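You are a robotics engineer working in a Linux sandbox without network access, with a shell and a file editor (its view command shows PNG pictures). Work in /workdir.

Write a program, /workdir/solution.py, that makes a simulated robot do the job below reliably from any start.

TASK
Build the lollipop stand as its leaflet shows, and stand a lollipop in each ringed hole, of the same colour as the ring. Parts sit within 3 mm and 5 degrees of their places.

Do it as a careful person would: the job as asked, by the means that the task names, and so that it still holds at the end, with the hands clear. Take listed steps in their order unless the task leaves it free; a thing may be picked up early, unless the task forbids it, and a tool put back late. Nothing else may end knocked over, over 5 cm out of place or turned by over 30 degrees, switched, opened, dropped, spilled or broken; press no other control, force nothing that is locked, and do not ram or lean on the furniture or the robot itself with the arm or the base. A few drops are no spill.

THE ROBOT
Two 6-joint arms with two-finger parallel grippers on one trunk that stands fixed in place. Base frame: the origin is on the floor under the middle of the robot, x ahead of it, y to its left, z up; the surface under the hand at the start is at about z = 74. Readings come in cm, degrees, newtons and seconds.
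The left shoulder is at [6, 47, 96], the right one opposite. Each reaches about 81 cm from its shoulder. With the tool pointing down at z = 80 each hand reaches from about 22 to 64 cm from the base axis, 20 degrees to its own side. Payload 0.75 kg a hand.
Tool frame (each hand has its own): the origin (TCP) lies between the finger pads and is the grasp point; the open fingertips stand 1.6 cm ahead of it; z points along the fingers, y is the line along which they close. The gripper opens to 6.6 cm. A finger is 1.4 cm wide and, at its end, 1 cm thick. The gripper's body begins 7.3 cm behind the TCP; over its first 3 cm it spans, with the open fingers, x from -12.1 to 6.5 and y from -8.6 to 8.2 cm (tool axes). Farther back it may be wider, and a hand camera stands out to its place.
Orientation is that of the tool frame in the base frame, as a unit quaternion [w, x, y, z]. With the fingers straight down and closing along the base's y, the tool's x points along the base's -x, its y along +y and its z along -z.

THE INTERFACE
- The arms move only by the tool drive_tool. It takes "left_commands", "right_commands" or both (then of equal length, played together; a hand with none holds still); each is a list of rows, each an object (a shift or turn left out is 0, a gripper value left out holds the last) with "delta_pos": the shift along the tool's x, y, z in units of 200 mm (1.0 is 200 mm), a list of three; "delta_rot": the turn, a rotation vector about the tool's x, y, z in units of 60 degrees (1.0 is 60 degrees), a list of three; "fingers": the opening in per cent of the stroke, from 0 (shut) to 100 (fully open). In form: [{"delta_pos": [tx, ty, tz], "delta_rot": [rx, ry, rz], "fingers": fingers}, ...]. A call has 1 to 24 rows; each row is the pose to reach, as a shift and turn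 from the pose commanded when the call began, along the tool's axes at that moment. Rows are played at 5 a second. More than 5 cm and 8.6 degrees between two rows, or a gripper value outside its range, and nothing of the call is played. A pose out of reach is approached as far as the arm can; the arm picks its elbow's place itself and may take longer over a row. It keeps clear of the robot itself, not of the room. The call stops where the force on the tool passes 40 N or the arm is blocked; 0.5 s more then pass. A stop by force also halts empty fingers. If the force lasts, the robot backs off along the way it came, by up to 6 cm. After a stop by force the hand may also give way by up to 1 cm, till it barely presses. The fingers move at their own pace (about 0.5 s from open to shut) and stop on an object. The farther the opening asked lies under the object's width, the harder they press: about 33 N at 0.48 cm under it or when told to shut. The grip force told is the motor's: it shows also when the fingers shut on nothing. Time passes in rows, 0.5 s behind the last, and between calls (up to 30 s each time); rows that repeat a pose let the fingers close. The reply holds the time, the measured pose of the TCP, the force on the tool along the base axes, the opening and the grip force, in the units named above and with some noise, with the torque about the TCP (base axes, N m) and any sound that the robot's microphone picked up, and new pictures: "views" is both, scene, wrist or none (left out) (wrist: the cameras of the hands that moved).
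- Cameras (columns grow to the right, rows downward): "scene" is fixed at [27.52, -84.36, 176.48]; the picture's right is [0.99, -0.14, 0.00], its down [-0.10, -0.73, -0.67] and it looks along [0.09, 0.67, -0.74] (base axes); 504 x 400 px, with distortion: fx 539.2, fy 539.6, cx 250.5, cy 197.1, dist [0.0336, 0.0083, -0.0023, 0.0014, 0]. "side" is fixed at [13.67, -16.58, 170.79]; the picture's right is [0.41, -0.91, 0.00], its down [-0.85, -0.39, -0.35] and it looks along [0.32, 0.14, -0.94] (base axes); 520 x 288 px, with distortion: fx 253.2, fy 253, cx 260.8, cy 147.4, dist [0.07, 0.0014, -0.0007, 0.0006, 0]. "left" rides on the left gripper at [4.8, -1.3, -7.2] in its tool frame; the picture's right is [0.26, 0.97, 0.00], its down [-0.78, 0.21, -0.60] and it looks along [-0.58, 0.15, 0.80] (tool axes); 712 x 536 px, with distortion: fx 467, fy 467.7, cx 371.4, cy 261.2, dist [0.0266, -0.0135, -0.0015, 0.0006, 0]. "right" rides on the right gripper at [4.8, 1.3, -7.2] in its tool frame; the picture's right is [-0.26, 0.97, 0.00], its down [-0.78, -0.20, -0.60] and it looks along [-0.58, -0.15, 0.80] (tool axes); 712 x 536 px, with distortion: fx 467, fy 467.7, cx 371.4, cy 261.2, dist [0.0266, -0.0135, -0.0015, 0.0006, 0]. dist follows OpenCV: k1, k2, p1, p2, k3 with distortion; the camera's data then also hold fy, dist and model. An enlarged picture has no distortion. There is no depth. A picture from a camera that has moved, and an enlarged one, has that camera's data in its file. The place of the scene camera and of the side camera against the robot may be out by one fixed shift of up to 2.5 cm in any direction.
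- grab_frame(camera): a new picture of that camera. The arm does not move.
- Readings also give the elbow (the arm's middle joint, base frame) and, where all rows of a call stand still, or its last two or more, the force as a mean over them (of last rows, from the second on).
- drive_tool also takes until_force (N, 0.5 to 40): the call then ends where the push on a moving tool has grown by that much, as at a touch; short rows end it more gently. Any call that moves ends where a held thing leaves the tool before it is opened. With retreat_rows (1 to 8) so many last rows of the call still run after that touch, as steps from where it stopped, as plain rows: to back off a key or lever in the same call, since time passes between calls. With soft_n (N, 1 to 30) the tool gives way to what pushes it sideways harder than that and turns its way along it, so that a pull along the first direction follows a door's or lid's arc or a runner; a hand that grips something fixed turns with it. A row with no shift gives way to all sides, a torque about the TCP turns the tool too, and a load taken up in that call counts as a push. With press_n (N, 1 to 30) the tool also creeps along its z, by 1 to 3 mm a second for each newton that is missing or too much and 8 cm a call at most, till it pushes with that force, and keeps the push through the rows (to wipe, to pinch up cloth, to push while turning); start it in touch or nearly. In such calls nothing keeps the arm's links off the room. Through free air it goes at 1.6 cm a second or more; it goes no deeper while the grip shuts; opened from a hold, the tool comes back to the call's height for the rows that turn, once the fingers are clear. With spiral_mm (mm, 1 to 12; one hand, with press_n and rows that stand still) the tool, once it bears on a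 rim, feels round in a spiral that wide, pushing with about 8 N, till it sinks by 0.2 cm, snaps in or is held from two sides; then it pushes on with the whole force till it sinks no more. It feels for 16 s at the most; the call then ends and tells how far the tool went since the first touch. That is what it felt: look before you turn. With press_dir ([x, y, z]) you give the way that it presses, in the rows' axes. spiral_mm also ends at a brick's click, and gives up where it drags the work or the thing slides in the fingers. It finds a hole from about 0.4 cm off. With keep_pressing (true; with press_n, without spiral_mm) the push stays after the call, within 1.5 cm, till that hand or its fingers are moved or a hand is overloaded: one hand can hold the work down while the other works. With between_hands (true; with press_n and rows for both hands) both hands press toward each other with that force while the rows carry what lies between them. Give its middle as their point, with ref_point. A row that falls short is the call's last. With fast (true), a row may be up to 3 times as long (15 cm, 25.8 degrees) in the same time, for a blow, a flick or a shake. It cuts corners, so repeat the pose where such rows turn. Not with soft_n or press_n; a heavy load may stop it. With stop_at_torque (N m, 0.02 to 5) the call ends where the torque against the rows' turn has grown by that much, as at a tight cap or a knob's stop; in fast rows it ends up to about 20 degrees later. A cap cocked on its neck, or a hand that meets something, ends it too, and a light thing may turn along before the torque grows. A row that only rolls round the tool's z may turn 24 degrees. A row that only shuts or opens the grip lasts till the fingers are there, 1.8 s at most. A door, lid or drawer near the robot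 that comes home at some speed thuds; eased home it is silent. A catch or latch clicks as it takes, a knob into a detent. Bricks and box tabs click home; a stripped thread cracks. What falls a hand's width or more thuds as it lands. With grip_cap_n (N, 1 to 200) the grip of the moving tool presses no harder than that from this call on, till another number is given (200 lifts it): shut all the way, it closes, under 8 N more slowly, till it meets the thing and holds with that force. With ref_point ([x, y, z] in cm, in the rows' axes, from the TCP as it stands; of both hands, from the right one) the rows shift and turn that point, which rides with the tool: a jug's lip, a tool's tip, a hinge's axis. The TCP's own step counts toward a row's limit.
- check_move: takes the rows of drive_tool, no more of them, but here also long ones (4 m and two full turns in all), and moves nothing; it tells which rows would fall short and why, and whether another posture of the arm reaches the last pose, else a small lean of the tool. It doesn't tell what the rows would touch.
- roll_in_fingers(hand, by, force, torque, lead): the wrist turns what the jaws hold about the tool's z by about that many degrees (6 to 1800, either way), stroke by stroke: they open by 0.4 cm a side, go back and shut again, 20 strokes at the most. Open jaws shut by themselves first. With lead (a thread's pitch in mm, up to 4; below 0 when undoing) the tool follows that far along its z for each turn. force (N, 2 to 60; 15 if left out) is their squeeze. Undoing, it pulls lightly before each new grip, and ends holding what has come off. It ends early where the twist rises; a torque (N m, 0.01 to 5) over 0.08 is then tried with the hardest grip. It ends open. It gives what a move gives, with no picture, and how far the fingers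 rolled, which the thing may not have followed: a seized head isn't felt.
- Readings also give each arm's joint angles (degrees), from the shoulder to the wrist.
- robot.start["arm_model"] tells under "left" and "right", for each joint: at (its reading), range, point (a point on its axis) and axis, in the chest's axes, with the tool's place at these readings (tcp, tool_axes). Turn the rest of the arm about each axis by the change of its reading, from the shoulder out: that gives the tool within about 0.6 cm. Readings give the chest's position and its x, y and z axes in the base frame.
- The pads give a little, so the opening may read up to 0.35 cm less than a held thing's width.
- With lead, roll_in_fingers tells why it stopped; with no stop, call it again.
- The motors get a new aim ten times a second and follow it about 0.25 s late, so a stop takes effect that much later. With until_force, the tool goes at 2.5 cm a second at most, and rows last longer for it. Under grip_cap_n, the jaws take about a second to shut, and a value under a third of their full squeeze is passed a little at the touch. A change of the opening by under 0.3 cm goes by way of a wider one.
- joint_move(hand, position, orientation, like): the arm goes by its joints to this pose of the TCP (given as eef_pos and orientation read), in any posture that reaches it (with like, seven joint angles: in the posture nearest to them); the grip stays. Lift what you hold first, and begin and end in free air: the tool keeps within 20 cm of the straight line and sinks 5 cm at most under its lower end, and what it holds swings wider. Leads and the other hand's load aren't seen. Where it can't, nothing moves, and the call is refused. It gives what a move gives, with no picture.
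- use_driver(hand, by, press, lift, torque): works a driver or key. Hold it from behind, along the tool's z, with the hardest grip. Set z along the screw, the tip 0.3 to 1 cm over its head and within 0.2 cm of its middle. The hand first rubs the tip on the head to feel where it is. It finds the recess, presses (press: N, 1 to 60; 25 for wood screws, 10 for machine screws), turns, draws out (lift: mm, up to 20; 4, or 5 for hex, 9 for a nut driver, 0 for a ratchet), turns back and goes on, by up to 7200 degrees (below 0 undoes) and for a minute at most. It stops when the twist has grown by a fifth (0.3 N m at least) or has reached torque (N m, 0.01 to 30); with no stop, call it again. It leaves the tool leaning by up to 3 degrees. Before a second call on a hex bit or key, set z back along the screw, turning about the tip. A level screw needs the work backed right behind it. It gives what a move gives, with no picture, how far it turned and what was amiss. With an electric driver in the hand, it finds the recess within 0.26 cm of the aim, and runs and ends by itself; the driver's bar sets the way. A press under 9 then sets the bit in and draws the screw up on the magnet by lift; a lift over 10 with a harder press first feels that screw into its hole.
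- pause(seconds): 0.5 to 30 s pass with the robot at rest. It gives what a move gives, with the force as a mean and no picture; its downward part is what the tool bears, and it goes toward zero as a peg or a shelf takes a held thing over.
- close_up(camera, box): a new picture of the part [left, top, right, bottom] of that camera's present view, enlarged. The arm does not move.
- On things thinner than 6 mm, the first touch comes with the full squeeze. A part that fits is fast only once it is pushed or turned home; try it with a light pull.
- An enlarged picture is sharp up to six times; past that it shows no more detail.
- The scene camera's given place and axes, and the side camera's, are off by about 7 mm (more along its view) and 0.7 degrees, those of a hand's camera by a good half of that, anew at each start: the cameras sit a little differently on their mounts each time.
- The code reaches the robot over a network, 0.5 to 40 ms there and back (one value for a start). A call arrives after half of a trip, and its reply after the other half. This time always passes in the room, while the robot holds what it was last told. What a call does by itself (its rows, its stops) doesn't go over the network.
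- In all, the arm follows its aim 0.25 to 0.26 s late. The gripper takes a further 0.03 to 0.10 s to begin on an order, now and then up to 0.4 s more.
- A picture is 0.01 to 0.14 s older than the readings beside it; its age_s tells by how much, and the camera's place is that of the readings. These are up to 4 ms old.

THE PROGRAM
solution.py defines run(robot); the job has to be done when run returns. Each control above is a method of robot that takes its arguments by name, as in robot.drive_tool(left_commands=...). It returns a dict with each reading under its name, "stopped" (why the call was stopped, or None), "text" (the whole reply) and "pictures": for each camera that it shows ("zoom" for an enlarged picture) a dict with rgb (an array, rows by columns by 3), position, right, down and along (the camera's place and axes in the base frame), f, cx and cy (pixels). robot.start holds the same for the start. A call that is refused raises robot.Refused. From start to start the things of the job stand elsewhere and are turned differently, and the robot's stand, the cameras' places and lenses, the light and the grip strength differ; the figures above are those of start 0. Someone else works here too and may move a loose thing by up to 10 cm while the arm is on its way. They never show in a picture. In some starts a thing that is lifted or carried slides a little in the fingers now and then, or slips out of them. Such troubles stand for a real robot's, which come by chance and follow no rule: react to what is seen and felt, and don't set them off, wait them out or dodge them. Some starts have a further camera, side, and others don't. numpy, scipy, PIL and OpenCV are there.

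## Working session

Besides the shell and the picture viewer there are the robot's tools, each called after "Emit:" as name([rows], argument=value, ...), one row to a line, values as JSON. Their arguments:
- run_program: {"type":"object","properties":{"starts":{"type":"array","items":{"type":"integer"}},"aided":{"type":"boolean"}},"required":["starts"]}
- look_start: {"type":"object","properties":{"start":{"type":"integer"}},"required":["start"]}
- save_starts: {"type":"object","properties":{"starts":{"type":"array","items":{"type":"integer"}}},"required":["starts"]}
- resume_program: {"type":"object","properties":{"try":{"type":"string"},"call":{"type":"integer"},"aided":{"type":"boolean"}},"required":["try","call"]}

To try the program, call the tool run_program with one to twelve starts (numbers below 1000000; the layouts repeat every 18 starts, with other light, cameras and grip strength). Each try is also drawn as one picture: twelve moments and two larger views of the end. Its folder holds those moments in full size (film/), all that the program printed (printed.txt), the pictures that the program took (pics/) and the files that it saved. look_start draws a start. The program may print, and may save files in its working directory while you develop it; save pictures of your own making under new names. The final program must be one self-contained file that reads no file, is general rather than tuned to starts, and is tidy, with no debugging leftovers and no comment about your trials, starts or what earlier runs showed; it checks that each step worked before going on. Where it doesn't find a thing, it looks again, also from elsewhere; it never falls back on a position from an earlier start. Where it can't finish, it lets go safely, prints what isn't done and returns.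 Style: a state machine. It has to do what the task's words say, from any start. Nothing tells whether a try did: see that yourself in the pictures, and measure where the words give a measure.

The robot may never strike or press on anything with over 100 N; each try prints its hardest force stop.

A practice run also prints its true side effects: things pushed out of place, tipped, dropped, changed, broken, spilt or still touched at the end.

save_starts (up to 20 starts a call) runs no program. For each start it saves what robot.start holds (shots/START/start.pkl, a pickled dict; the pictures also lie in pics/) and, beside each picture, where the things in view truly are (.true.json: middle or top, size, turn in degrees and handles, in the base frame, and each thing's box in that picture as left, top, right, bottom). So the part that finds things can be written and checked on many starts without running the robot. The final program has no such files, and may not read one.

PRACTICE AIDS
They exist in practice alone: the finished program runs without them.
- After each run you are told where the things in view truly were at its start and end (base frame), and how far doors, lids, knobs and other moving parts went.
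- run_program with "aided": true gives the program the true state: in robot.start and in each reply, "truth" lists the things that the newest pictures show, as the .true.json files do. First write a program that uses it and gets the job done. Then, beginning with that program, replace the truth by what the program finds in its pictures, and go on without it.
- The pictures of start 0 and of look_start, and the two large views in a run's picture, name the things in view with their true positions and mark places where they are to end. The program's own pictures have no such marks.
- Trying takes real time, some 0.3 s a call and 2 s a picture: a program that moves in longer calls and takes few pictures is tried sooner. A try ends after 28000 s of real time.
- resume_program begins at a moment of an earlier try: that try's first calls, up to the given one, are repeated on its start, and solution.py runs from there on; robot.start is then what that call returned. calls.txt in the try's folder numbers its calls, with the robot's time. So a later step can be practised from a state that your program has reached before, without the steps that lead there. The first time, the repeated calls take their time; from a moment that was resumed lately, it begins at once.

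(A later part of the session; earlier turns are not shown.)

```bash
cd /workdir; cat src/f_arm.py
```

```text
# ---------------------------------------------------------------- an arm

FULL_GAP = 6.6
APPROACH, LIFT = 5.0, 4.0
NO_LOAD = np.zeros((0, 4))
# joint travel that surely gets a joint through its friction, and how far a moving joint trails its command
JOINT_SLACK = np.array([0.8, 1.4, 1.2, 1.0, 0.9, 1.0])
JOINT_TRAIL = np.array([0.22, 0.5, 0.5, 0.25, 0.35, 0.45])
JOINT_SAG = np.array([0.0, 0.35, -0.1, 0.0, 0.0, 0.0])
# how far each joint gives way, in degrees for a newton metre
JOINT_GIVE = np.array([1.0, 0.25, 0.25, 1.0, 1.2, 2.0])
# how far the joints' zeros, the arm's mounting and the camera's mounting may be out
ERROR_SPREAD = np.r_[[3.0] * 6, 0.4, 0.4, 0.01, [0.4] * 3, [0.4] * 3, [0.4] * 3]


class Setback(Exception):
    """A step did not work."""


class Arm:
    """One arm with its gripper and camera. Joint angles are as read; poses are the calibrated, true ones."""

    def __init__(self, robot, name):
        start = robot.start
        self.robot, self.name = robot, name
        self.side = 1 if name == 'left' else -1
        self.geometry = start['arm_model'][name], np.array(start['chest position'])
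        self.nominal = Chain(*self.geometry)
        self.take(start)
        self.command, self.in_step = self.read, True
        self.told_camera = inv(self.nominal.tool(self.read)) @ told_pose(self.picture)
        self.calibrate(np.zeros(len(ERROR_SPREAD)))
        self.gains = white_balance(self.picture['rgb'])
        self.lens = View(self.picture, np.eye(4), self.gains, self.camera, FULL_GAP)
        self.trail, self.lead = np.zeros((2, 6)), np.zeros(6)
        self.load = NO_LOAD

    def calibrate(self, errors):
        self.errors = errors
        self.chain = Chain(*self.geometry, errors[:12])
        self.camera = from_twist(errors[12:]) @ self.told_camera

    def take(self, reply):
        w, x, y, z = reply[self.name + '_orientation']
        told = pose(Rotation.from_quat([x, y, z, w]).as_matrix(), reply[self.name + '_eef_pos'])
        self.read = self.nominal.joints(told)
        self.gap = reply[self.name + '_finger_gap']
        self.picture = reply['pictures'].get(self.name) if reply.get('pictures') else None

    @property
    def tool(self):
        return self.chain.tool(self.read)

    def view(self):
        if self.picture is None:
            self.picture = self.robot.grab_frame(camera=self.name)['pictures'][self.name]
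        view = View(self.picture, self.tool @ self.camera, self.gains, self.camera, self.gap)
        view.arm, view.joints, self.picture = self.name, self.read, None
        return view

    # -- what it can reach

    def strain(self, q):
        """How awkward a posture is: 0 at ease, infinite beyond what the arm does well."""
        room = np.minimum(q - self.chain.low, self.chain.high - q).min(-1)
        elbow, wrist = q[..., 2] - self.chain.bend, q[..., 4]
        margins = np.stack([(room - 5) / 15, (elbow - 20) / 35, (wrist - 12) / 20, (108 - wrist) / 15], -1)
        strain = np.sum(np.maximum(1 - margins, 0) ** 2, -1)
        return np.where(np.all(margins > 0, -1), strain, np.inf)

    def spheres(self, q, gap=None, load=None):
        """Centres and radii of spheres that fill the arm and what it holds."""
        elbow, wrist, T = self.chain.links(q)
        hand = np.vstack([hand_spheres(self.gap if gap is None else gap), self.load if load is None else load])
        links = [wrist + t * (elbow - wrist) for t in (0.15, 0.3, 0.45, 0.6, 0.8, 1.0)]
        links += [elbow + t * (self.chain.shoulder - elbow) for t in (0.2, 0.4, 0.6)]
        centres = np.concatenate([apply(T, hand[:, :3]), np.stack(links, -2)], -2)
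        return centres, np.r_[hand[:, 3], [4.5] * len(links)]

    def solid(self, q=None):
        """The arm as an obstacle to the other one."""
        return Cloud(*self.spheres(self.read if q is None else q))

    def rate(self, poses, solids, gap=None, load=None):
        """Joint angles, strain and clearance for tool poses."""
        q = self.chain.joints(poses)
        strain = self.strain(q)
        room = np.full(strain.shape, -np.inf)
        within = np.isfinite(strain)
        if within.any():
            room[within] = clearance(*self.spheres(q[within], gap, load), solids)
        return q, strain, room

    def access(self, poses, solids, gap):
        """The cost of using tool poses, coming along the fingers and going straight up; infinite where it can't."""
        costs = np.zeros(poses.shape[:-2])
        for weight, back, up in ((1, 0, 0), (0.3, APPROACH, 0), (0.3, 0, LIFT), (0.1, APPROACH / 2, 0)):
            left = np.isfinite(costs)
            _, strain, room = self.rate(shift(z=up) @ poses[left] @ shift(z=-back), solids, gap, NO_LOAD)
            costs[left] += weight * np.where(room > 0.1, strain + 2 * np.clip(1 - room, 0, 1) ** 2, np.inf)
        return costs

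    def cheapest(self, poses, costs, solids, gap):
        """The least sum of the given cost and that of access, and the index of the pose that has it."""
        bounds = (costs + self.strain(self.chain.joints(poses))).ravel()
        order, best = np.argsort(bounds), (np.inf, 0)
        for first in range(0, min(len(order), 6000), 150):
            batch = order[first:first + 150]
            if not bounds[batch[0]] < best[0]:
                break
            sums = costs.ravel()[batch] + self.access(poses.reshape(-1, 4, 4)[batch], solids, gap)
            best = min(best, (sums.min(), batch[np.argmin(sums)]))
        return best[0], np.unravel_index(best[1], costs.shape)

    # -- moving

    def divide(self, path, step=4.2, turn=7.5):
        """The joint path after its first point, cut into pieces short enough for a row."""
        pieces = []
        for a, b in zip(path, path[1:]):
            count = 1
            while True:
                T = self.nominal.tool(np.linspace(a, b, count + 1))
                twists = to_twist(inv(T[:-1]) @ T[1:])
                excess = max(norm(twists[:, :3]).max() / turn, norm(twists[:, 3:]).max() / step,
                             np.abs(b - a).max() / count / 12)
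                if excess <= 1:
                    break
                count = math.ceil(count * excess)
            pieces.extend(np.linspace(a, b, count + 1)[1:])
        return np.array(pieces)

    def play(self, path, gap=None, look=False):
        """Commands the joints along a path; a stop on the way is a setback."""
        steps = self.divide([self.command, *path])
        for first in range(0, len(steps), 24):
            part = steps[first:first + 24]
            twists = to_twist(inv(self.nominal.tool(self.command)) @ self.nominal.tool(part))
            rows = [{'delta_pos': (x[3:] / 20).tolist(), 'delta_rot': (x[:3] / 60).tolist()} for x in twists]
            if gap is not None:
                rows[0]['fingers'] = float(np.clip(100 * gap / FULL_GAP, 0, 100))
            views = 'wrist' if look and first + 24 >= len(steps) else 'none'
            reply = self.call(self.robot.drive_tool, **{self.name + '_commands': rows}, views=views)
            stopped = reply['stopped'] or (np.abs(part[-1] - self.read).max() > 12 and 'it fell short')
            self.command = part[-1]
            if stopped or 'out of reach' in reply['text']:
                self.command, self.in_step = self.read, False
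            if stopped:
                raise Setback(f'the {self.name} arm stopped ({stopped})')

    def call(self, control, **arguments):
        try:
            reply = control(**arguments)
        except self.robot.Refused as refusal:
            raise Setback(f'a move of the {self.name} arm was refused ({refusal})') from None
        self.take(reply)
        return reply

    def set_gap(self, gap):
        self.play([self.command] * 2, gap)

    def get_in_step(self):
        """After a stop the commanded pose is uncertain; a joint move sets it to the measured one."""
        T = self.nominal.tool(self.read)
        x, y, z, w = Rotation.from_matrix(T[:3, :3]).as_quat()
        self.command = self.read
        self.call(self.robot.joint_move, hand=self.name, position=T[:3, 3].tolist(), orientation=[w, x, y, z])
        self.in_step = True

    def route(self, goal, solids, gap):
        """A joint path to the goal that keeps clear of the solids, lifting the hand on the way where needed."""
        def is_clear(path):
            q = np.vstack([path[0], self.divide(path, 2.0, 6.0)])
            centres, radii = self.spheres(q, gap)
            room = clearance(centres, radii, solids)
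            way = np.r_[0, np.cumsum(norm(np.diff(centres[:, 0], axis=0)))]
            needed = np.minimum(np.minimum(room[0] + 0.15 * way, room[-1] + 0.15 * (way[-1] - way)) - 0.4, 2.5)
            within = np.all((q[1:] > self.chain.low + 2) & (q[1:] < self.chain.high - 2))
            return within and np.all(room > needed) and q[1:, 4].min() > 8

        def lifted(q, height):
            raised = self.chain.joints(shift(z=height) @ self.chain.tool(q))
            near = np.isfinite(self.strain(raised)) and np.abs(raised - q).max() < 60
            return raised if near else q + height * np.array([0, -1.3, 0.4, 0, 0, 0])

        start, chance = self.command, np.random.default_rng(0)
        if is_clear([start, goal]):
            return [goal]
        for a, b in sorted(itertools.product((0, 4, 9, 16, 25), repeat=2), key=sum)[1:]:
            path = [start, lifted(start, a), lifted(goal, b), goal]
            if is_clear(path):
                return path[1:]
        for _ in range(150):
            a, b = lifted(start, chance.uniform(0, 20)), lifted(goal, chance.uniform(0, 20))
            middle = (a + b) / 2 + chance.normal([0, -20, 10, 0, 0, 0], [15, 12, 15, 20, 10, 30])
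            if is_clear([start, a, middle, b, goal]):
                return [a, middle, b, goal]
        raise Setback(f'the {self.name} arm has no clear way')

    def travel(self, goal, solids, gap=None, look=False):
        """Goes to a posture through free air, easing off at the end."""
        wider = max(self.gap, gap or 0)
        path = [q - JOINT_SAG for q in self.route(goal, solids, wider)]
        steps = self.divide([self.command, *path])
        last = steps[-1] - (steps[-2] if len(steps) > 1 else self.command)
        self.play([*steps[:-1], *(steps[-1] - last * share for share in (0.35, 0.1, 0))], gap, look)
        if not self.in_step:
            self.get_in_step()
            self.play([goal - JOINT_SAG] * 2, look=look)

    def joints(self, T):
        q = self.chain.joints(T)
        if not np.all((q > self.chain.low + 1) & (q < self.chain.high - 1)) or q[..., 4].min() < 6:
            raise Setback(f'a pose is out of the reach of the {self.name} arm')
        return q

    def slide(self, T, look=False):
        """Moves the tool along a straight line; the joints' friction is allowed for, but nothing is corrected."""
        count = max(2, math.ceil(norm(T[:3, 3] - self.tool[:3, 3])))
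        q = self.joints(np.array([blend(self.tool, T, t) for t in np.linspace(0, 1, count + 1)]))
        if np.abs(np.diff(q, axis=0)).max() > 40:
            raise Setback(f'the wrist of the {self.name} arm would flip')
        lead = JOINT_TRAIL * np.clip((q[-1] - q[0]) / 0.5, -1, 1) - JOINT_SAG
        self.play([*(q[1:] + lead), q[-1] + lead], look=look)

    def arrive(self, T, back, learn=0.7, look=False):
        """Comes onto a pose from a little way back with every joint in motion, and learns how they trail."""
        goal = self.joints(T)
        way = self.joints(pose(p=back) @ T) - goal
        side = (way > -0.05).astype(int), np.arange(6)
        sense = 2 * side[0] - 1
        self.lead = self.trail[side] - sense * JOINT_TRAIL - JOINT_SAG
        shares = np.array([1, 1, 1, 0.6, 0.3, 0.1, 0])[:, None]
        self.play(goal + self.lead + (way + sense * JOINT_SLACK) * shares, look=look)
        self.trail[side] = np.clip(self.trail[side] + learn * (goal - self.read), -2.5, 2.5)

    def bear(self, T, forces, point):
        """Goes on from an arrival to a pose, and there bears on a point with one force after another."""
        goal = self.joints(T)
        moved = apply(self.chain.tool(goal + 0.01 * np.eye(6)) @ inv(T), [point])[:, 0] - point
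        torques = np.asarray(forces, float) @ moved.T / math.radians(0.01) / 100
        self.play(goal + self.lead + JOINT_GIVE * torques)

    def pictures(self, poses, points):
        """For each tool pose and point, whether it is in the picture beside the open fingers."""
        return self.lens.sample(self.lens.pixels(apply(inv(poses @ self.camera), points)))[1]

    def viewpoints(self, target, distance, leans, rolls=(0, 180)):
        """Tool poses from which the camera looks at the target."""
        ahead = heading(target - self.chain.shoulder)
        R = tool_axes(*grid(ahead + np.arange(-75, 76, 15), leans, rolls))
        sight = self.camera[:3, :3] @ unit([0, -0.12, 1])
        return pose(R, target - R @ (self.camera[:3, 3] + distance * sight))
```

```bash
cd /workdir; cat src/g_finding.py
```

```text
# ---------------------------------------------------------------- finding things

LEAFLET_WIDTH, LEAFLET_LEAN = 42.0, 25.0
HOLDERS = (24.0, 11.2, 2.0), (15.0, 14.0, 2.0)


def patches(view, colour):
    """The convex outline, in pixels, of each patch of a colour."""
    contours = cv2.findContours(view.mask(colour), cv2.RETR_EXTERNAL, cv2.CHAIN_APPROX_SIMPLE)[0]
    return [2.0 * cv2.convexHull(c)[:, 0] for c in contours if cv2.contourArea(c) >= 12]


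def find_board(board, view, level):
    """Finds a board by its rings, given the rough height of its top. The camera's pose may be well out."""
    spots = {}
    for colour in board.rings:
        circles = [cv2.minEnclosingCircle(view.on_level(outline, level)[:, :2].astype(np.float32))
                   for outline in patches(view, colour)]
        spots[colour] = [complex(*centre) for centre, radius in circles if 0.7 < radius / RING_RADIUS < 1.4]
    rings = {colour: complex(*xy) for colour, xy in board.rings.items()}
    guesses = {}
    for a, b in itertools.combinations(rings, 2):
        for p, q in itertools.product(spots[a], spots[b]):
            turn = (q - p) / (rings[b] - rings[a])
            if 0.8 < abs(turn) < 1.25:
                origin = p - turn * rings[a]
                hits = tuple((c, s) for c in rings for s in spots[c] if abs(origin + turn * rings[c] - s) < 1)
                guesses[hits] = pose(rz(np.angle(turn, deg=True)), (origin.real, origin.imag, level))
    for hits in sorted(guesses, key=len, reverse=True)[:3]:
        points = [(*board.rings[colour], 0) for colour, _ in hits]
        pixels = view.project([(spot.real, spot.imag, level) for _, spot in hits])

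        def misses(x):
            return np.r_[(view.project(apply(guesses[hits] @ from_twist(x), points)) - pixels).ravel(), x / 2]
        guess = guesses[hits] @ from_twist(least_squares(misses, np.zeros(6)).x)
        fit = fit_outline(board.outline, [view], guess, doubt(5, 2), (20, 12, 6, 3, 2), 1.2)
        if board.is_seen(fit):
            return fit
    return None


def showing(views, point, most=8):
    """The nearest views that have a point in plain view."""
    return sorted((view for view in views if view.shows(point[None])[0]),
                  key=lambda view: norm(view.at[:3, 3] - point))[:most]


class TableMap:
    """Views laid over a grid of half-centimetre cells that covers the table around the base."""

    def __init__(self, base, views, xs=(-20, 28), ys=(-52, 56)):
        self.views, self.tints = views, {}
        self.frame = base @ shift(xs[0], ys[0], TABLE - base[2, 3])
        x, y = np.meshgrid(np.arange(0, xs[1] - xs[0], 0.5), np.arange(0, ys[1] - ys[0], 0.5))
        self.points = apply(self.frame, np.stack([x, y, 0 * x], -1))

    def place(self, cell, angle, height=0.0):
        return self.frame @ pose(rz(angle), (cell[0] / 2, cell[1] / 2, height))

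    def covers(self, points, margin=0.0):
        xy = apply(inv(self.frame), points)[..., :2]
        return np.all((xy > margin) & (xy < np.array(self.points.shape[1::-1]) / 2 - margin), -1)

    def share_of(self, colour, heights):
        """For each cell, how far the views agree that the colour fills these heights above it."""
        total, count = 0, 0
        for height in heights:
            if height not in self.tints:
                colours, seen = map(np.array, zip(*(view.colours_at(self.points + height * UP) for view in self.views)))
                self.tints[height] = hue_saturation(colours[seen]), seen
            tints, seen = self.tints[height]
            alike = np.zeros(seen.shape, np.float32)
            alike[seen] = likeness(*tints, colour)
            total, count = total + alike.sum(0), count + seen.sum(0)
        return np.float32(total / (count + 0.5 * len(heights)))

    def picture(self, height):
        """The median colour of each cell, and the cells that no view shows."""
        layers = []
        for view in self.views:
            colours, seen = view.colours_at(self.points + height * UP)
            seen &= angle_between(view.at[:3, 3] - self.points, UP) < 52
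            layers.append(np.where(seen[..., None], colours, np.nan))
        layers = np.sort(layers, 0)
        picture = np.take_along_axis(layers, np.sum(np.isfinite(layers), 0)[None] // 2, 0)[0]
        return np.where(np.isnan(picture), np.nanmedian(picture, (0, 1)), picture), np.isnan(picture[..., 0])

    def matches(self, shares, length, width, rounding, count):
        """The best places (cell, angle) of an oblong with rounded corners whose shares exceed those around it."""
        half = math.ceil(math.hypot(length, width)) + 6
        offsets = np.stack(np.meshgrid(*[np.arange(-half, half + 1) / 2] * 2), -1)
        angles = np.arange(0, 180, min(40 / length, 5) if length > 2 * rounding else 180)
        responses = []
        for angle in angles:
            beyond = np.abs(offsets @ rz(angle)[:2, :2]) - np.array([length, width]) / 2 + rounding
            outside = norm(np.maximum(beyond, 0)) - rounding
            inner, outer = outside <= 0, (outside > 0.7 * rounding) & (outside < 0.7 * rounding + 1.5)
            responses.append(cv2.filter2D(shares, -1, inner / inner.sum() - outer / outer.sum(),
                                          borderType=cv2.BORDER_CONSTANT))
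        best, turns, found = np.max(responses, 0), np.argmax(responses, 0), []
        for _ in range(count):
            _, value, _, cell = cv2.minMaxLoc(best)
            if value > 0.15:
                found.append((cell, angles[turns[cell[::-1]]]))
            cv2.circle(best, cell, 6, 0, -1)
        return found

    def strokes(self, colour, heights, length, width, count):
        return self.matches(self.share_of(colour, heights), length, width, width / 2, count)

    def clutter(self, known):
        """Solids for the holders, the leaflet and other bulky things, and a flat one for all that is not bare table."""
        picture, unseen = self.picture(1.5)
        level, coloured = picture.mean(-1) / np.median(picture.mean(-1)), hue_saturation(picture)[1] > 0.28
        darkness, holders = np.clip((0.8 - level) / 0.25, 0, 1 - 0.7 * coloured), []
        for size in HOLDERS:
            for cell, angle in self.matches(darkness, *size[:2], 0, 1):
                holders.append(Solid(self.place(cell, angle, size[2] / 2), np.array(size) / 2 + [0.1, 0.1, 0]))
                darkness[holders[-1].distance(self.points) < 1] = 0
        apart = clearance(self.points[..., None, :], 0, known) > 3
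        bulky = Relief(self.frame, smoothed(smoothed((unseen | coloured) & apart, 1, 4), 9, 6), 4.5)
        marked = Relief(self.frame, (unseen | smoothed((level < 0.7) | coloured, 5, 1)) & apart, 0)
        return [*holders, bulky, self.leaflet()], marked

    def leaflet(self):
        """The leaning leaflet, found by the foot of its creamy paper; failing that, a wall across the back."""
        picture, _ = self.picture(0.2)
        warmth = (picture[..., 0] - picture[..., 2]) / picture.mean(-1)
        paper = np.float32(smoothed(warmth > np.median(warmth) + 0.035, 0, 1))
        first = round(0.6 * paper.shape[1])
        step = np.mean([np.roll(paper, -k, 1) - np.roll(paper, k + 1, 1) for k in range(4)], 0)[:, first:-4]
        _, best, _, (column, row) = cv2.minMaxLoc(cv2.blur(step, (1, round(2 * LEAFLET_WIDTH))))
        if best < 0.4:
            return block(self.place((first + 8, 0), 0), (0, 60), (-50, 150), (0, 27))
        half = LEAFLET_WIDTH / 2 + 0.5
        foot = self.place((first + column - 0.5, row), 0)
        return block(foot @ pose(ry(LEAFLET_LEAN)), (0, 30), (-half, half), (0, 31))


def disc(diameter):
    return cv2.getStructuringElement(cv2.MORPH_ELLIPSE, (round(2 * diameter) | 1,) * 2)


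def grown(mask, margin):
    return cv2.dilate(np.uint8(mask), disc(2 * margin)) > 0


def smoothed(mask, hole, speck):
    """A table mask without the holes and the specks of up to these widths."""
    closed = cv2.morphologyEx(np.uint8(mask), cv2.MORPH_CLOSE, disc(hole))
    return cv2.morphologyEx(closed, cv2.MORPH_OPEN, disc(speck)) > 0


def find_sign(sign, table):
    """Finds the sign standing upright."""
    fits = []
    for cell, angle in table.strokes('print', (3.5, 5, 6.5, 11.8), 2 * sign.half_width, 1.2, 4):
        guess = table.place(cell, angle - 90, 2.3)
        views = showing(table.views, apply(guess, (0, 0, 7)), 8)
        if views:
            fits.append(fit_outline(sign.outline, views, guess, doubt((0.5, 2, 5), (0.7, 1, 0.3)), (20, 12, 8, 5, 3)))
    return max(filter(sign.is_seen, fits), key=Fit.matched, default=NOT_FOUND)


def find_post(post, table, is_free):
    """Finds a post that stands in a hole or lies on the table."""
    guesses = [table.place(cell, 0, 2.2 + post.half) for cell, _ in table.strokes('wood', (4, 6, 8), 2, 2, 6)]
    guesses += [table.place(cell, angle, height) @ pose(ry(90))
                for height in (1, 3.3) for cell, angle in table.strokes('wood', (height,), 8, 2, 3)]
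    fits = []
    for guess in guesses:
        views = showing(table.views, guess[:3, 3], 6)
        if views and is_free(guess[:3, 3]):
            turn = (1, 1, 0.01) if guess[2, 2] > 0.9 else (8, 3, 0.01)
            fits.append(fit_outline(post.outline, views, guess, doubt(turn, 0.7), (16, 10, 6, 4, 3)))
    return max(filter(post.is_seen, fits), key=Fit.share, default=NOT_FOUND)


def resting_stick(lollipop, views, head):
    """The likeliest direction of the stick of a lollipop at rest, and the evidence for it."""
    lowest = math.degrees(math.asin(min((head[2] - TABLE - lollipop.stick_radius) / lollipop.length, 1)))
    azimuth, dip = grid(np.arange(0, 360, 2.5), np.arange(lowest, -7, -3))
    directions = (rz(azimuth) @ ry(dip))[..., 0]
    evidence = lollipop.stick_evidence(views, head, directions, 0.42) + 0.2 * (dip == lowest) + 0.3 * (dip == 90)
    return directions[np.argmax(evidence)], evidence.max()


def find_lollipop(lollipop, table, is_free):
    """Finds a lollipop at rest by its round head, at any height where one may lie or stand, and by its stick."""
    tried, best = [], (0, NOT_FOUND)
    for height in (1.35, 3.6, 8.1, 12.7, 17.4):
        for cell, _ in table.strokes(lollipop.colour, (height,), 2.4, 2.4, 8 if height < 10 else 3):
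            guess = table.place(cell, 0, height)
            views = showing(table.views, guess[:3, 3], 6)
            if not views or not is_free(guess[:3, 3]):
                continue
            fit = fit_outline(lollipop.head_outline, views, guess, doubt(0.01, (0.7, 0.7, 1)), (16, 10, 6, 4, 3))
            head = fit.pose[:3, 3].copy()
            rise = head[2] - TABLE - lollipop.resting[2, 3]
            if not lollipop.is_seen(fit) or not is_free(head) or rise < -1 or any(norm(head - p) < 0.7 for p in tried):
                continue
            tried.append(fit.pose[:3, 3])
            head[2] -= rise * (rise < 0.6)
            direction, evidence = resting_stick(lollipop, views, head)
            score = fit.share() * evidence * min(len(views), 3) ** 0.5 * (0.6 if height > 10 else 1)
            dev_print('      ?', lollipop.colour, head, direction, '%.2f %.2f' % (fit.share(), evidence), len(views))
            if evidence > 0.4 and score > best[0]:
                guess = pose(rz(heading(direction)) @ ry(-angle_between(direction, -UP)), head)
                spreads = ((3, 0.5, 0.01), (0.05, 0.3, 0.3)) if rise < 0.6 else ((2, 2, 0.01), 0.3)
                best = score, fit_outline(lollipop.outline, views, guess, doubt(*spreads), (4, 3, 2))
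    return best[1]


def calibrate(arms, sightings, base):
    """Fits the arms' errors and the base's pose to its poses in the cameras; returns it and each view's misfit."""
    count = len(ERROR_SPREAD)
    groups = []
    for arm in arms:
        own = [(view, fit) for view, fit in sightings if view.arm == arm.name]
        spreads = [np.linalg.inv(fit.information) + np.diag([0.15] * 3 + [0.03] * 3) ** 2 for _, fit in own]
        groups.append((np.array([view.joints for view, _ in own]).reshape(-1, 6),
                       np.array([fit.pose for _, fit in own]).reshape(-1, 4, 4),
                       np.array([np.linalg.inv(np.linalg.cholesky(s)) for s in spreads]).reshape(-1, 6, 6)))

    def placed(x):
        return base @ pose(rz(x[-1]), x[-4:-1])

    def misfits(x):
        rows = []
        for i, (arm, (q, seen, weights)) in enumerate(zip(arms, groups)):
            arm.calibrate(x[i * count:(i + 1) * count] * ERROR_SPREAD)
            if len(q):
                twists = to_twist(inv(arm.chain.tool(q) @ arm.camera @ seen) @ placed(x))
                rows.append((weights @ twists[..., None])[..., 0])
        return np.vstack(rows)

    def residuals(x):
        misses = misfits(x).ravel()
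        return np.r_[misses / (1 + (misses / 3) ** 2) ** 0.25, x[:-4], (placed(x)[2, 3] - TABLE - Base.size[2]) / 0.3]

    x = least_squares(residuals, np.r_[np.concatenate([arm.errors / ERROR_SPREAD for arm in arms]), [0] * 4]).x
    return placed(x), np.sqrt(np.mean(misfits(x) ** 2, 1))
```

```bash
cd /workdir; cat src/h_plan.py
```

```text
# ---------------------------------------------------------------- planning

WORLD = np.eye(4)
ROBOT_BODY = block(WORLD, (-30, 18), (-60, 60), (0, 83.5))
DETOUR = 5.0  # the cost of laying a part down on the way


def table_top(height):
    return block(WORLD, (10, 120), (-100, 100), (0, TABLE + height))


@dataclass(eq=False)
class Seat:
    """A place on a board, the points where the part goes in, the parts that may go there, and the one that is there."""
    name: str
    board: Board
    place: np.ndarray
    mouths: list
    takers: list
    part: Part = None


@dataclass
class Take:
    """The ways in which an arm can take a part by a hold: the part's poses in the tool, and their costs."""
    arm: Arm
    part: Part
    hold: Hold
    helds: np.ndarray
    costs: np.ndarray

    def only(self, rows):
        return Take(self.arm, self.part, self.hold, self.helds[rows], self.costs[rows])


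@dataclass(order=True)
class Move:
    """An arm takes a part, held at a pose in its tool, to a goal: into a seat or, without one, onto the table."""
    cost: float
    arm: Arm = field(default=None, compare=False)
    part: Part = field(default=None, compare=False)
    hold: Hold = field(default=None, compare=False)
    held: np.ndarray = field(default=None, compare=False)
    goal: np.ndarray = field(default=None, compare=False)
    seat: Seat = field(default=None, compare=False)


NO_MOVE = Move(np.inf)


def is_above_table(tools, gap):
    spheres = hand_spheres(gap)
    return np.min(apply(tools, spheres[:, :3])[..., 2] - spheres[:, 3], -1) > TABLE - 0.3


class Bench:
    """What is known of the things on the table, and the choice of the next move."""

    def __init__(self, arms):
        self.arms = arms
        self.base, self.shelf, self.sign = base, shelf, sign = Base('base'), Shelf('shelf'), Sign('sign')
        self.posts = [Post('post'), Post('post')]
        lollipops = {colour: Lollipop(colour) for colour in (*shelf.rings, *base.rings, 'brown')}
        self.lollipops = list(lollipops.values())
        self.parts = [base, shelf, sign, *self.posts, *self.lollipops]
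        pins = [(*xy, 2 * Post.half + Post.pin) for xy in base.holes]
        slot = [(shelf.slot[0], y, 0) for y in (-Sign.half_tab, Sign.half_tab)]
        self.steps = [
            [Seat('post', base, shift(*xy, Post.half), [(*xy, 0)], self.posts) for xy in base.holes],
            [Seat('shelf', base, shift(base.holes[0][0], 0, 2 * Post.half + shelf.size[2]), pins, [shelf])],
            [Seat('sign', shelf, shift(*shelf.slot, Sign.tab - Sign.depth), slot, [sign])],
            *([Seat(lollipops[colour].name, board, shift(*xy, Lollipop.length - Lollipop.depth), [(*xy, 0)],
                    [lollipops[colour]]) for colour, xy in board.rings.items()] for board in (shelf, base))]
        self.seats = [seat for step in self.steps for seat in step]
        self.table, self.clutter, self.marked = None, [], None
        self.within_reach, self.failures = set(), []

    def is_loose(self, part):
        return part is not self.base and all(seat.part is not part for seat in self.seats)

    def is_at_hand(self, part):
        return part.pose is not None and self.is_loose(part)

    def missing(self):
        return [part for part in self.parts if part.pose is None]

    def home(self, seat):
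        """Where a seat's part is to be, also while the shelf is not yet up."""
        if self.is_loose(seat.board):
            return self.home(self.steps[1][0]) @ seat.place
        return seat.board.pose @ seat.place

    def move_stand(self, board, seen):
        """Shifts the base and all that is built on it over the table, so that a board comes to where it was seen."""
        turn = rz(heading(seen[:3, 0]) - heading(board.pose[:3, 0]))
        change = pose(turn, (seen[:3, 3] - turn @ board.pose[:3, 3]) * [1, 1, 0])
        for part in self.parts:
            if not self.is_loose(part):
                part.pose = change @ part.pose
        return change

    def find_parts(self, views):
        """Maps the table and finds all that is loose on it."""
        self.table, self.clutter = TableMap(self.base.pose, views), []
        for part in filter(self.is_loose, self.parts):
            part.pose = None

        def is_free(point):
            return clearance(point[None], 0, self.things()) > 0.3
        for part in self.missing():
            if part is self.shelf:
                fits = filter(None, (find_board(part, view, TABLE + part.size[2]) for view in views))
                part.pose = max(fits, key=Fit.matched, default=NOT_FOUND).pose
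            elif part is self.sign:
                part.pose = find_sign(part, self.table).pose
            else:
                part.pose = (find_post if part in self.posts else find_lollipop)(part, self.table, is_free).pose
        self.clutter, self.marked = self.table.clutter(self.things())

    def is_home(self, seat, views):
        """Whether the views show a seat's part standing in it; if not, the seat counts as empty again."""
        part = seat.part
        mouth = pose(p=apply(seat.board.pose, seat.mouths).mean(0))
        fit = fit_outline(part.outline, views, part.pose, doubt(2, (0.1, 0.1, 0.5), inv(part.pose) @ mouth), (16, 10, 6, 4))
        off = to_twist(inv(mouth) @ fit.pose @ inv(part.pose) @ mouth)
        dev_print('     home?', part.name, off, part.is_seen(fit))
        if not (part.is_seen(fit) and norm(off[:2]) < 6 and norm(off[3:5]) < 0.4 and off[5] < 0.45):
            seat.part = part.pose = None
        return seat.part is part

    def check_seats(self, views):
        """Checks the filled seats that bear nothing else; tells whether all of them are in order."""
        filled = [seat for seat in self.seats if seat.part]
        bearing = self.posts * (not self.is_loose(self.shelf)) + [seat.board for seat in filled]
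        return all([self.is_home(seat, views) for seat in filled if seat.part not in bearing])

    def solids(self, *without, filled=()):
        return [ROBOT_BODY, table_top(-0.4), *self.things(*without, filled=filled)]

    def things(self, *without, filled=()):
        """All that is on the table, but for some parts, and as if some more seats were filled."""
        coming = [seat for seat in filled if seat.part is None]
        gone = [*without, *(part for seat in coming for part in seat.takers if self.is_loose(part))]
        solids = [s for part in self.parts if part.pose is not None and part not in gone for s in part.solids()]
        return self.clutter + solids + [s for seat in coming for s in seat.takers[0].solids(self.home(seat))]

    def takes(self, part, solids, for_seat):
        """How each arm can take a part from where it is, by each of its holds."""
        for hold, arm in itertools.product(part.holds, self.arms):
            if hold.for_seat or not for_seat:
                helds = part.grips(part.pose, hold)
                lean = angle_between(helds[:, 2, :3] @ part.pose[:3, :3].T, -UP)
                take = Take(arm, part, hold, helds, hold.cost + (part.grip_cost(helds) if for_seat else (lean / 40) ** 2))
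                take = take.only(np.isfinite(take.costs))
                for failed in self.failures:
                    if failed.part is part and failed.arm is arm:
                        take.costs += 1.5 * (norm(to_twist(inv(failed.held) @ take.helds) / [8, 8, 8, 1, 1, 1]) < 1.5)
                take.costs += arm.access(part.pose @ inv(take.helds), solids + part.solids(), hold.opening)
                if np.isfinite(take.costs).any():
                    yield take.only(np.isfinite(take.costs))

    def setting(self, take, seat, solids):
        """The best of these ways to hold a part, for bringing it into its seat."""
        order = np.argsort(take.costs)
        kinds = np.round(np.column_stack([12 * take.helds[order, :3, 2], take.helds[order, :3, 3]]))
        if isinstance(take.part, Rod):
            take = take.only(order[np.unique(kinds, axis=0, return_index=True)[1]])
        goals = self.home(seat) @ take.part.turns
        costs = take.costs[:, None] + np.zeros(len(goals))
        cost, (i, j) = take.arm.cheapest(shift(z=take.part.drop) @ goals @ inv(take.helds)[:, None], costs,
                                         solids + take.part.solids(goals[0]), take.hold.release)
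        return Move(cost, take.arm, take.part, take.hold, take.helds[i], goals[j], seat)

    def laying(self, take, spots, spot_costs):
        """The best of these ways to hold a part, for laying it down on one of the spots."""
        part = take.part
        tools = shift(z=TABLE) @ part.resting @ part.turns @ inv(take.helds)[:, None]
        tilts = np.abs(tools[..., 2, 1]) + (tools[..., 2, 2] > -0.3)
        pairs = np.arange(len(tools)), np.argmin(tilts, 1)
        rows = np.flatnonzero((tilts[pairs] < 0.1) & is_above_table(tools[pairs], take.hold.release))
        rows = rows[np.argsort(take.costs[rows])[:60]]
        if not len(rows) or not len(spots):
            return NO_MOVE
        goals = spots[:, None] @ part.turns[pairs[1][rows]]
        cost, (i, j) = take.arm.cheapest(goals @ inv(take.helds[rows]), spot_costs[:, None] + take.costs[rows],
                                         self.solids(part), take.hold.release)
        return Move(cost + DETOUR, take.arm, part, take.hold, take.helds[rows[j]], goals[i, j])

    def letting_go(self, move):
        """The move that brings a held part, turned as it is, just above a bare place on the table."""
        arm, part = move.arm, move.part
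        centres, radii = arm.spheres(arm.read)
        points = self.table.points[6:-6:4, 6:-6:4].reshape(-1, 3)
        points = points[clearance(points[:, None], 0, self.things(part) + [self.marked]) > 5]
        tools = pose(arm.tool[:3, :3], points + (arm.tool[2, 3] - np.min(centres[:, 2] - radii)) * UP)
        cost, (i,) = arm.cheapest(tools, norm(points - arm.tool[:3, 3]) / 40, self.solids(part), move.hold.release)
        return Move(cost, arm, part, move.hold, move.held, tools[i] @ move.held)

    def spots(self, part):
        """Poses in which a part could lie on bare table, and what the lack of room around each costs."""
        points = self.table.points[6:-6:5, 6:-6:5].reshape(-1, 1, 3)
        spots = (pose(rz(np.arange(0, 360, 20)), points) @ part.resting).reshape(-1, 4, 4)
        spheres = part.spheres()
        centres = apply(spots, spheres[:, :3])
        room = clearance(centres, spheres[:, 3], self.things(part) + [self.marked])
        good = (room > 1.5) & self.table.covers(centres, 2).all(1)
        away = norm(spots[good, :2, 3] - self.base.pose[:2, 3]) / 40
        return spots[good], np.clip(4 - room[good], 0, 4) ** 2 / 8 + away ** 2

    def onward(self, part, seat, spots, solids):
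        """For each spot, the cost of taking a part from there into its seat."""
        rest, hold = shift(z=TABLE) @ part.resting, part.holds[0]
        helds = part.grips(rest, hold)
        costs = np.where(is_above_table(rest @ inv(helds), hold.opening), part.grip_cost(helds), np.inf)
        best = np.full(len(spots), np.inf)
        for arm in self.arms:
            take = Take(arm, part, hold, helds, costs)
            for move in sorted(self.setting(take.only([i]), seat, solids) for i in np.argsort(costs)[:12])[:3]:
                if move < NO_MOVE:
                    best = np.minimum(best, move.cost + arm.access(spots @ inv(move.held), solids, hold.opening))
        return best

    def direct(self, part, seat, filled=()):
        """The best move of a part straight into its seat, once some more seats are filled."""
        solids = self.solids(part, filled=filled)
        return min((self.setting(take, seat, solids) for take in self.takes(part, solids, True)), default=NO_MOVE)

    def staged(self, part, seat, filled=()):
        """The best move that lays a part where it can be taken well for its seat, once some more seats are filled."""
        if part.resting is None:
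            return NO_MOVE
        spots, costs = self.spots(part)
        costs = costs + self.onward(part, seat, spots, self.solids(part, filled=filled))
        good = np.isfinite(costs)
        return min((self.laying(take, spots[good], costs[good]) for take in self.takes(part, self.solids(part), False)),
                   default=NO_MOVE)

    def best(self, part, seat, filled=()):
        move = self.direct(part, seat, filled)
        return move if move.cost < DETOUR else min(move, self.staged(part, seat, filled))

    def next_move(self):
        """The next move in the leaflet's order. Lollipops that the stand would shut in are first laid out."""
        empty = [seat for seat in self.seats if seat.part is None]
        stand = [seat for seat in empty if seat.takers[0] not in self.lollipops]
        for seat in empty[len(stand):] if stand else ():
            part = seat.takers[0]
            if part.pose is not None and part not in self.within_reach:
                takes = self.takes(part, self.solids(part, filled=stand), False)
                if min((take.costs.min() for take in takes), default=np.inf) > 1.5 or self.is_behind(part):
                    move = self.staged(part, seat, stand)
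                    if move < NO_MOVE:
                        self.within_reach.add(part)
                        return move
                else:
                    self.within_reach.add(part)
        step = next(step for step in self.steps if empty[0] in step)
        moves = (min((self.best(part, seat) for part in seat.takers if self.is_at_hand(part)), default=NO_MOVE)
                 for seat in step if seat.part is None)
        return next((move for move in moves if move < NO_MOVE), NO_MOVE)

    def is_behind(self, part):
        x, y, _ = apply(inv(self.base.pose), part.pose[:3, 3])
        return x > 0 and abs(y) < Base.size[1] / 2 + 5
```

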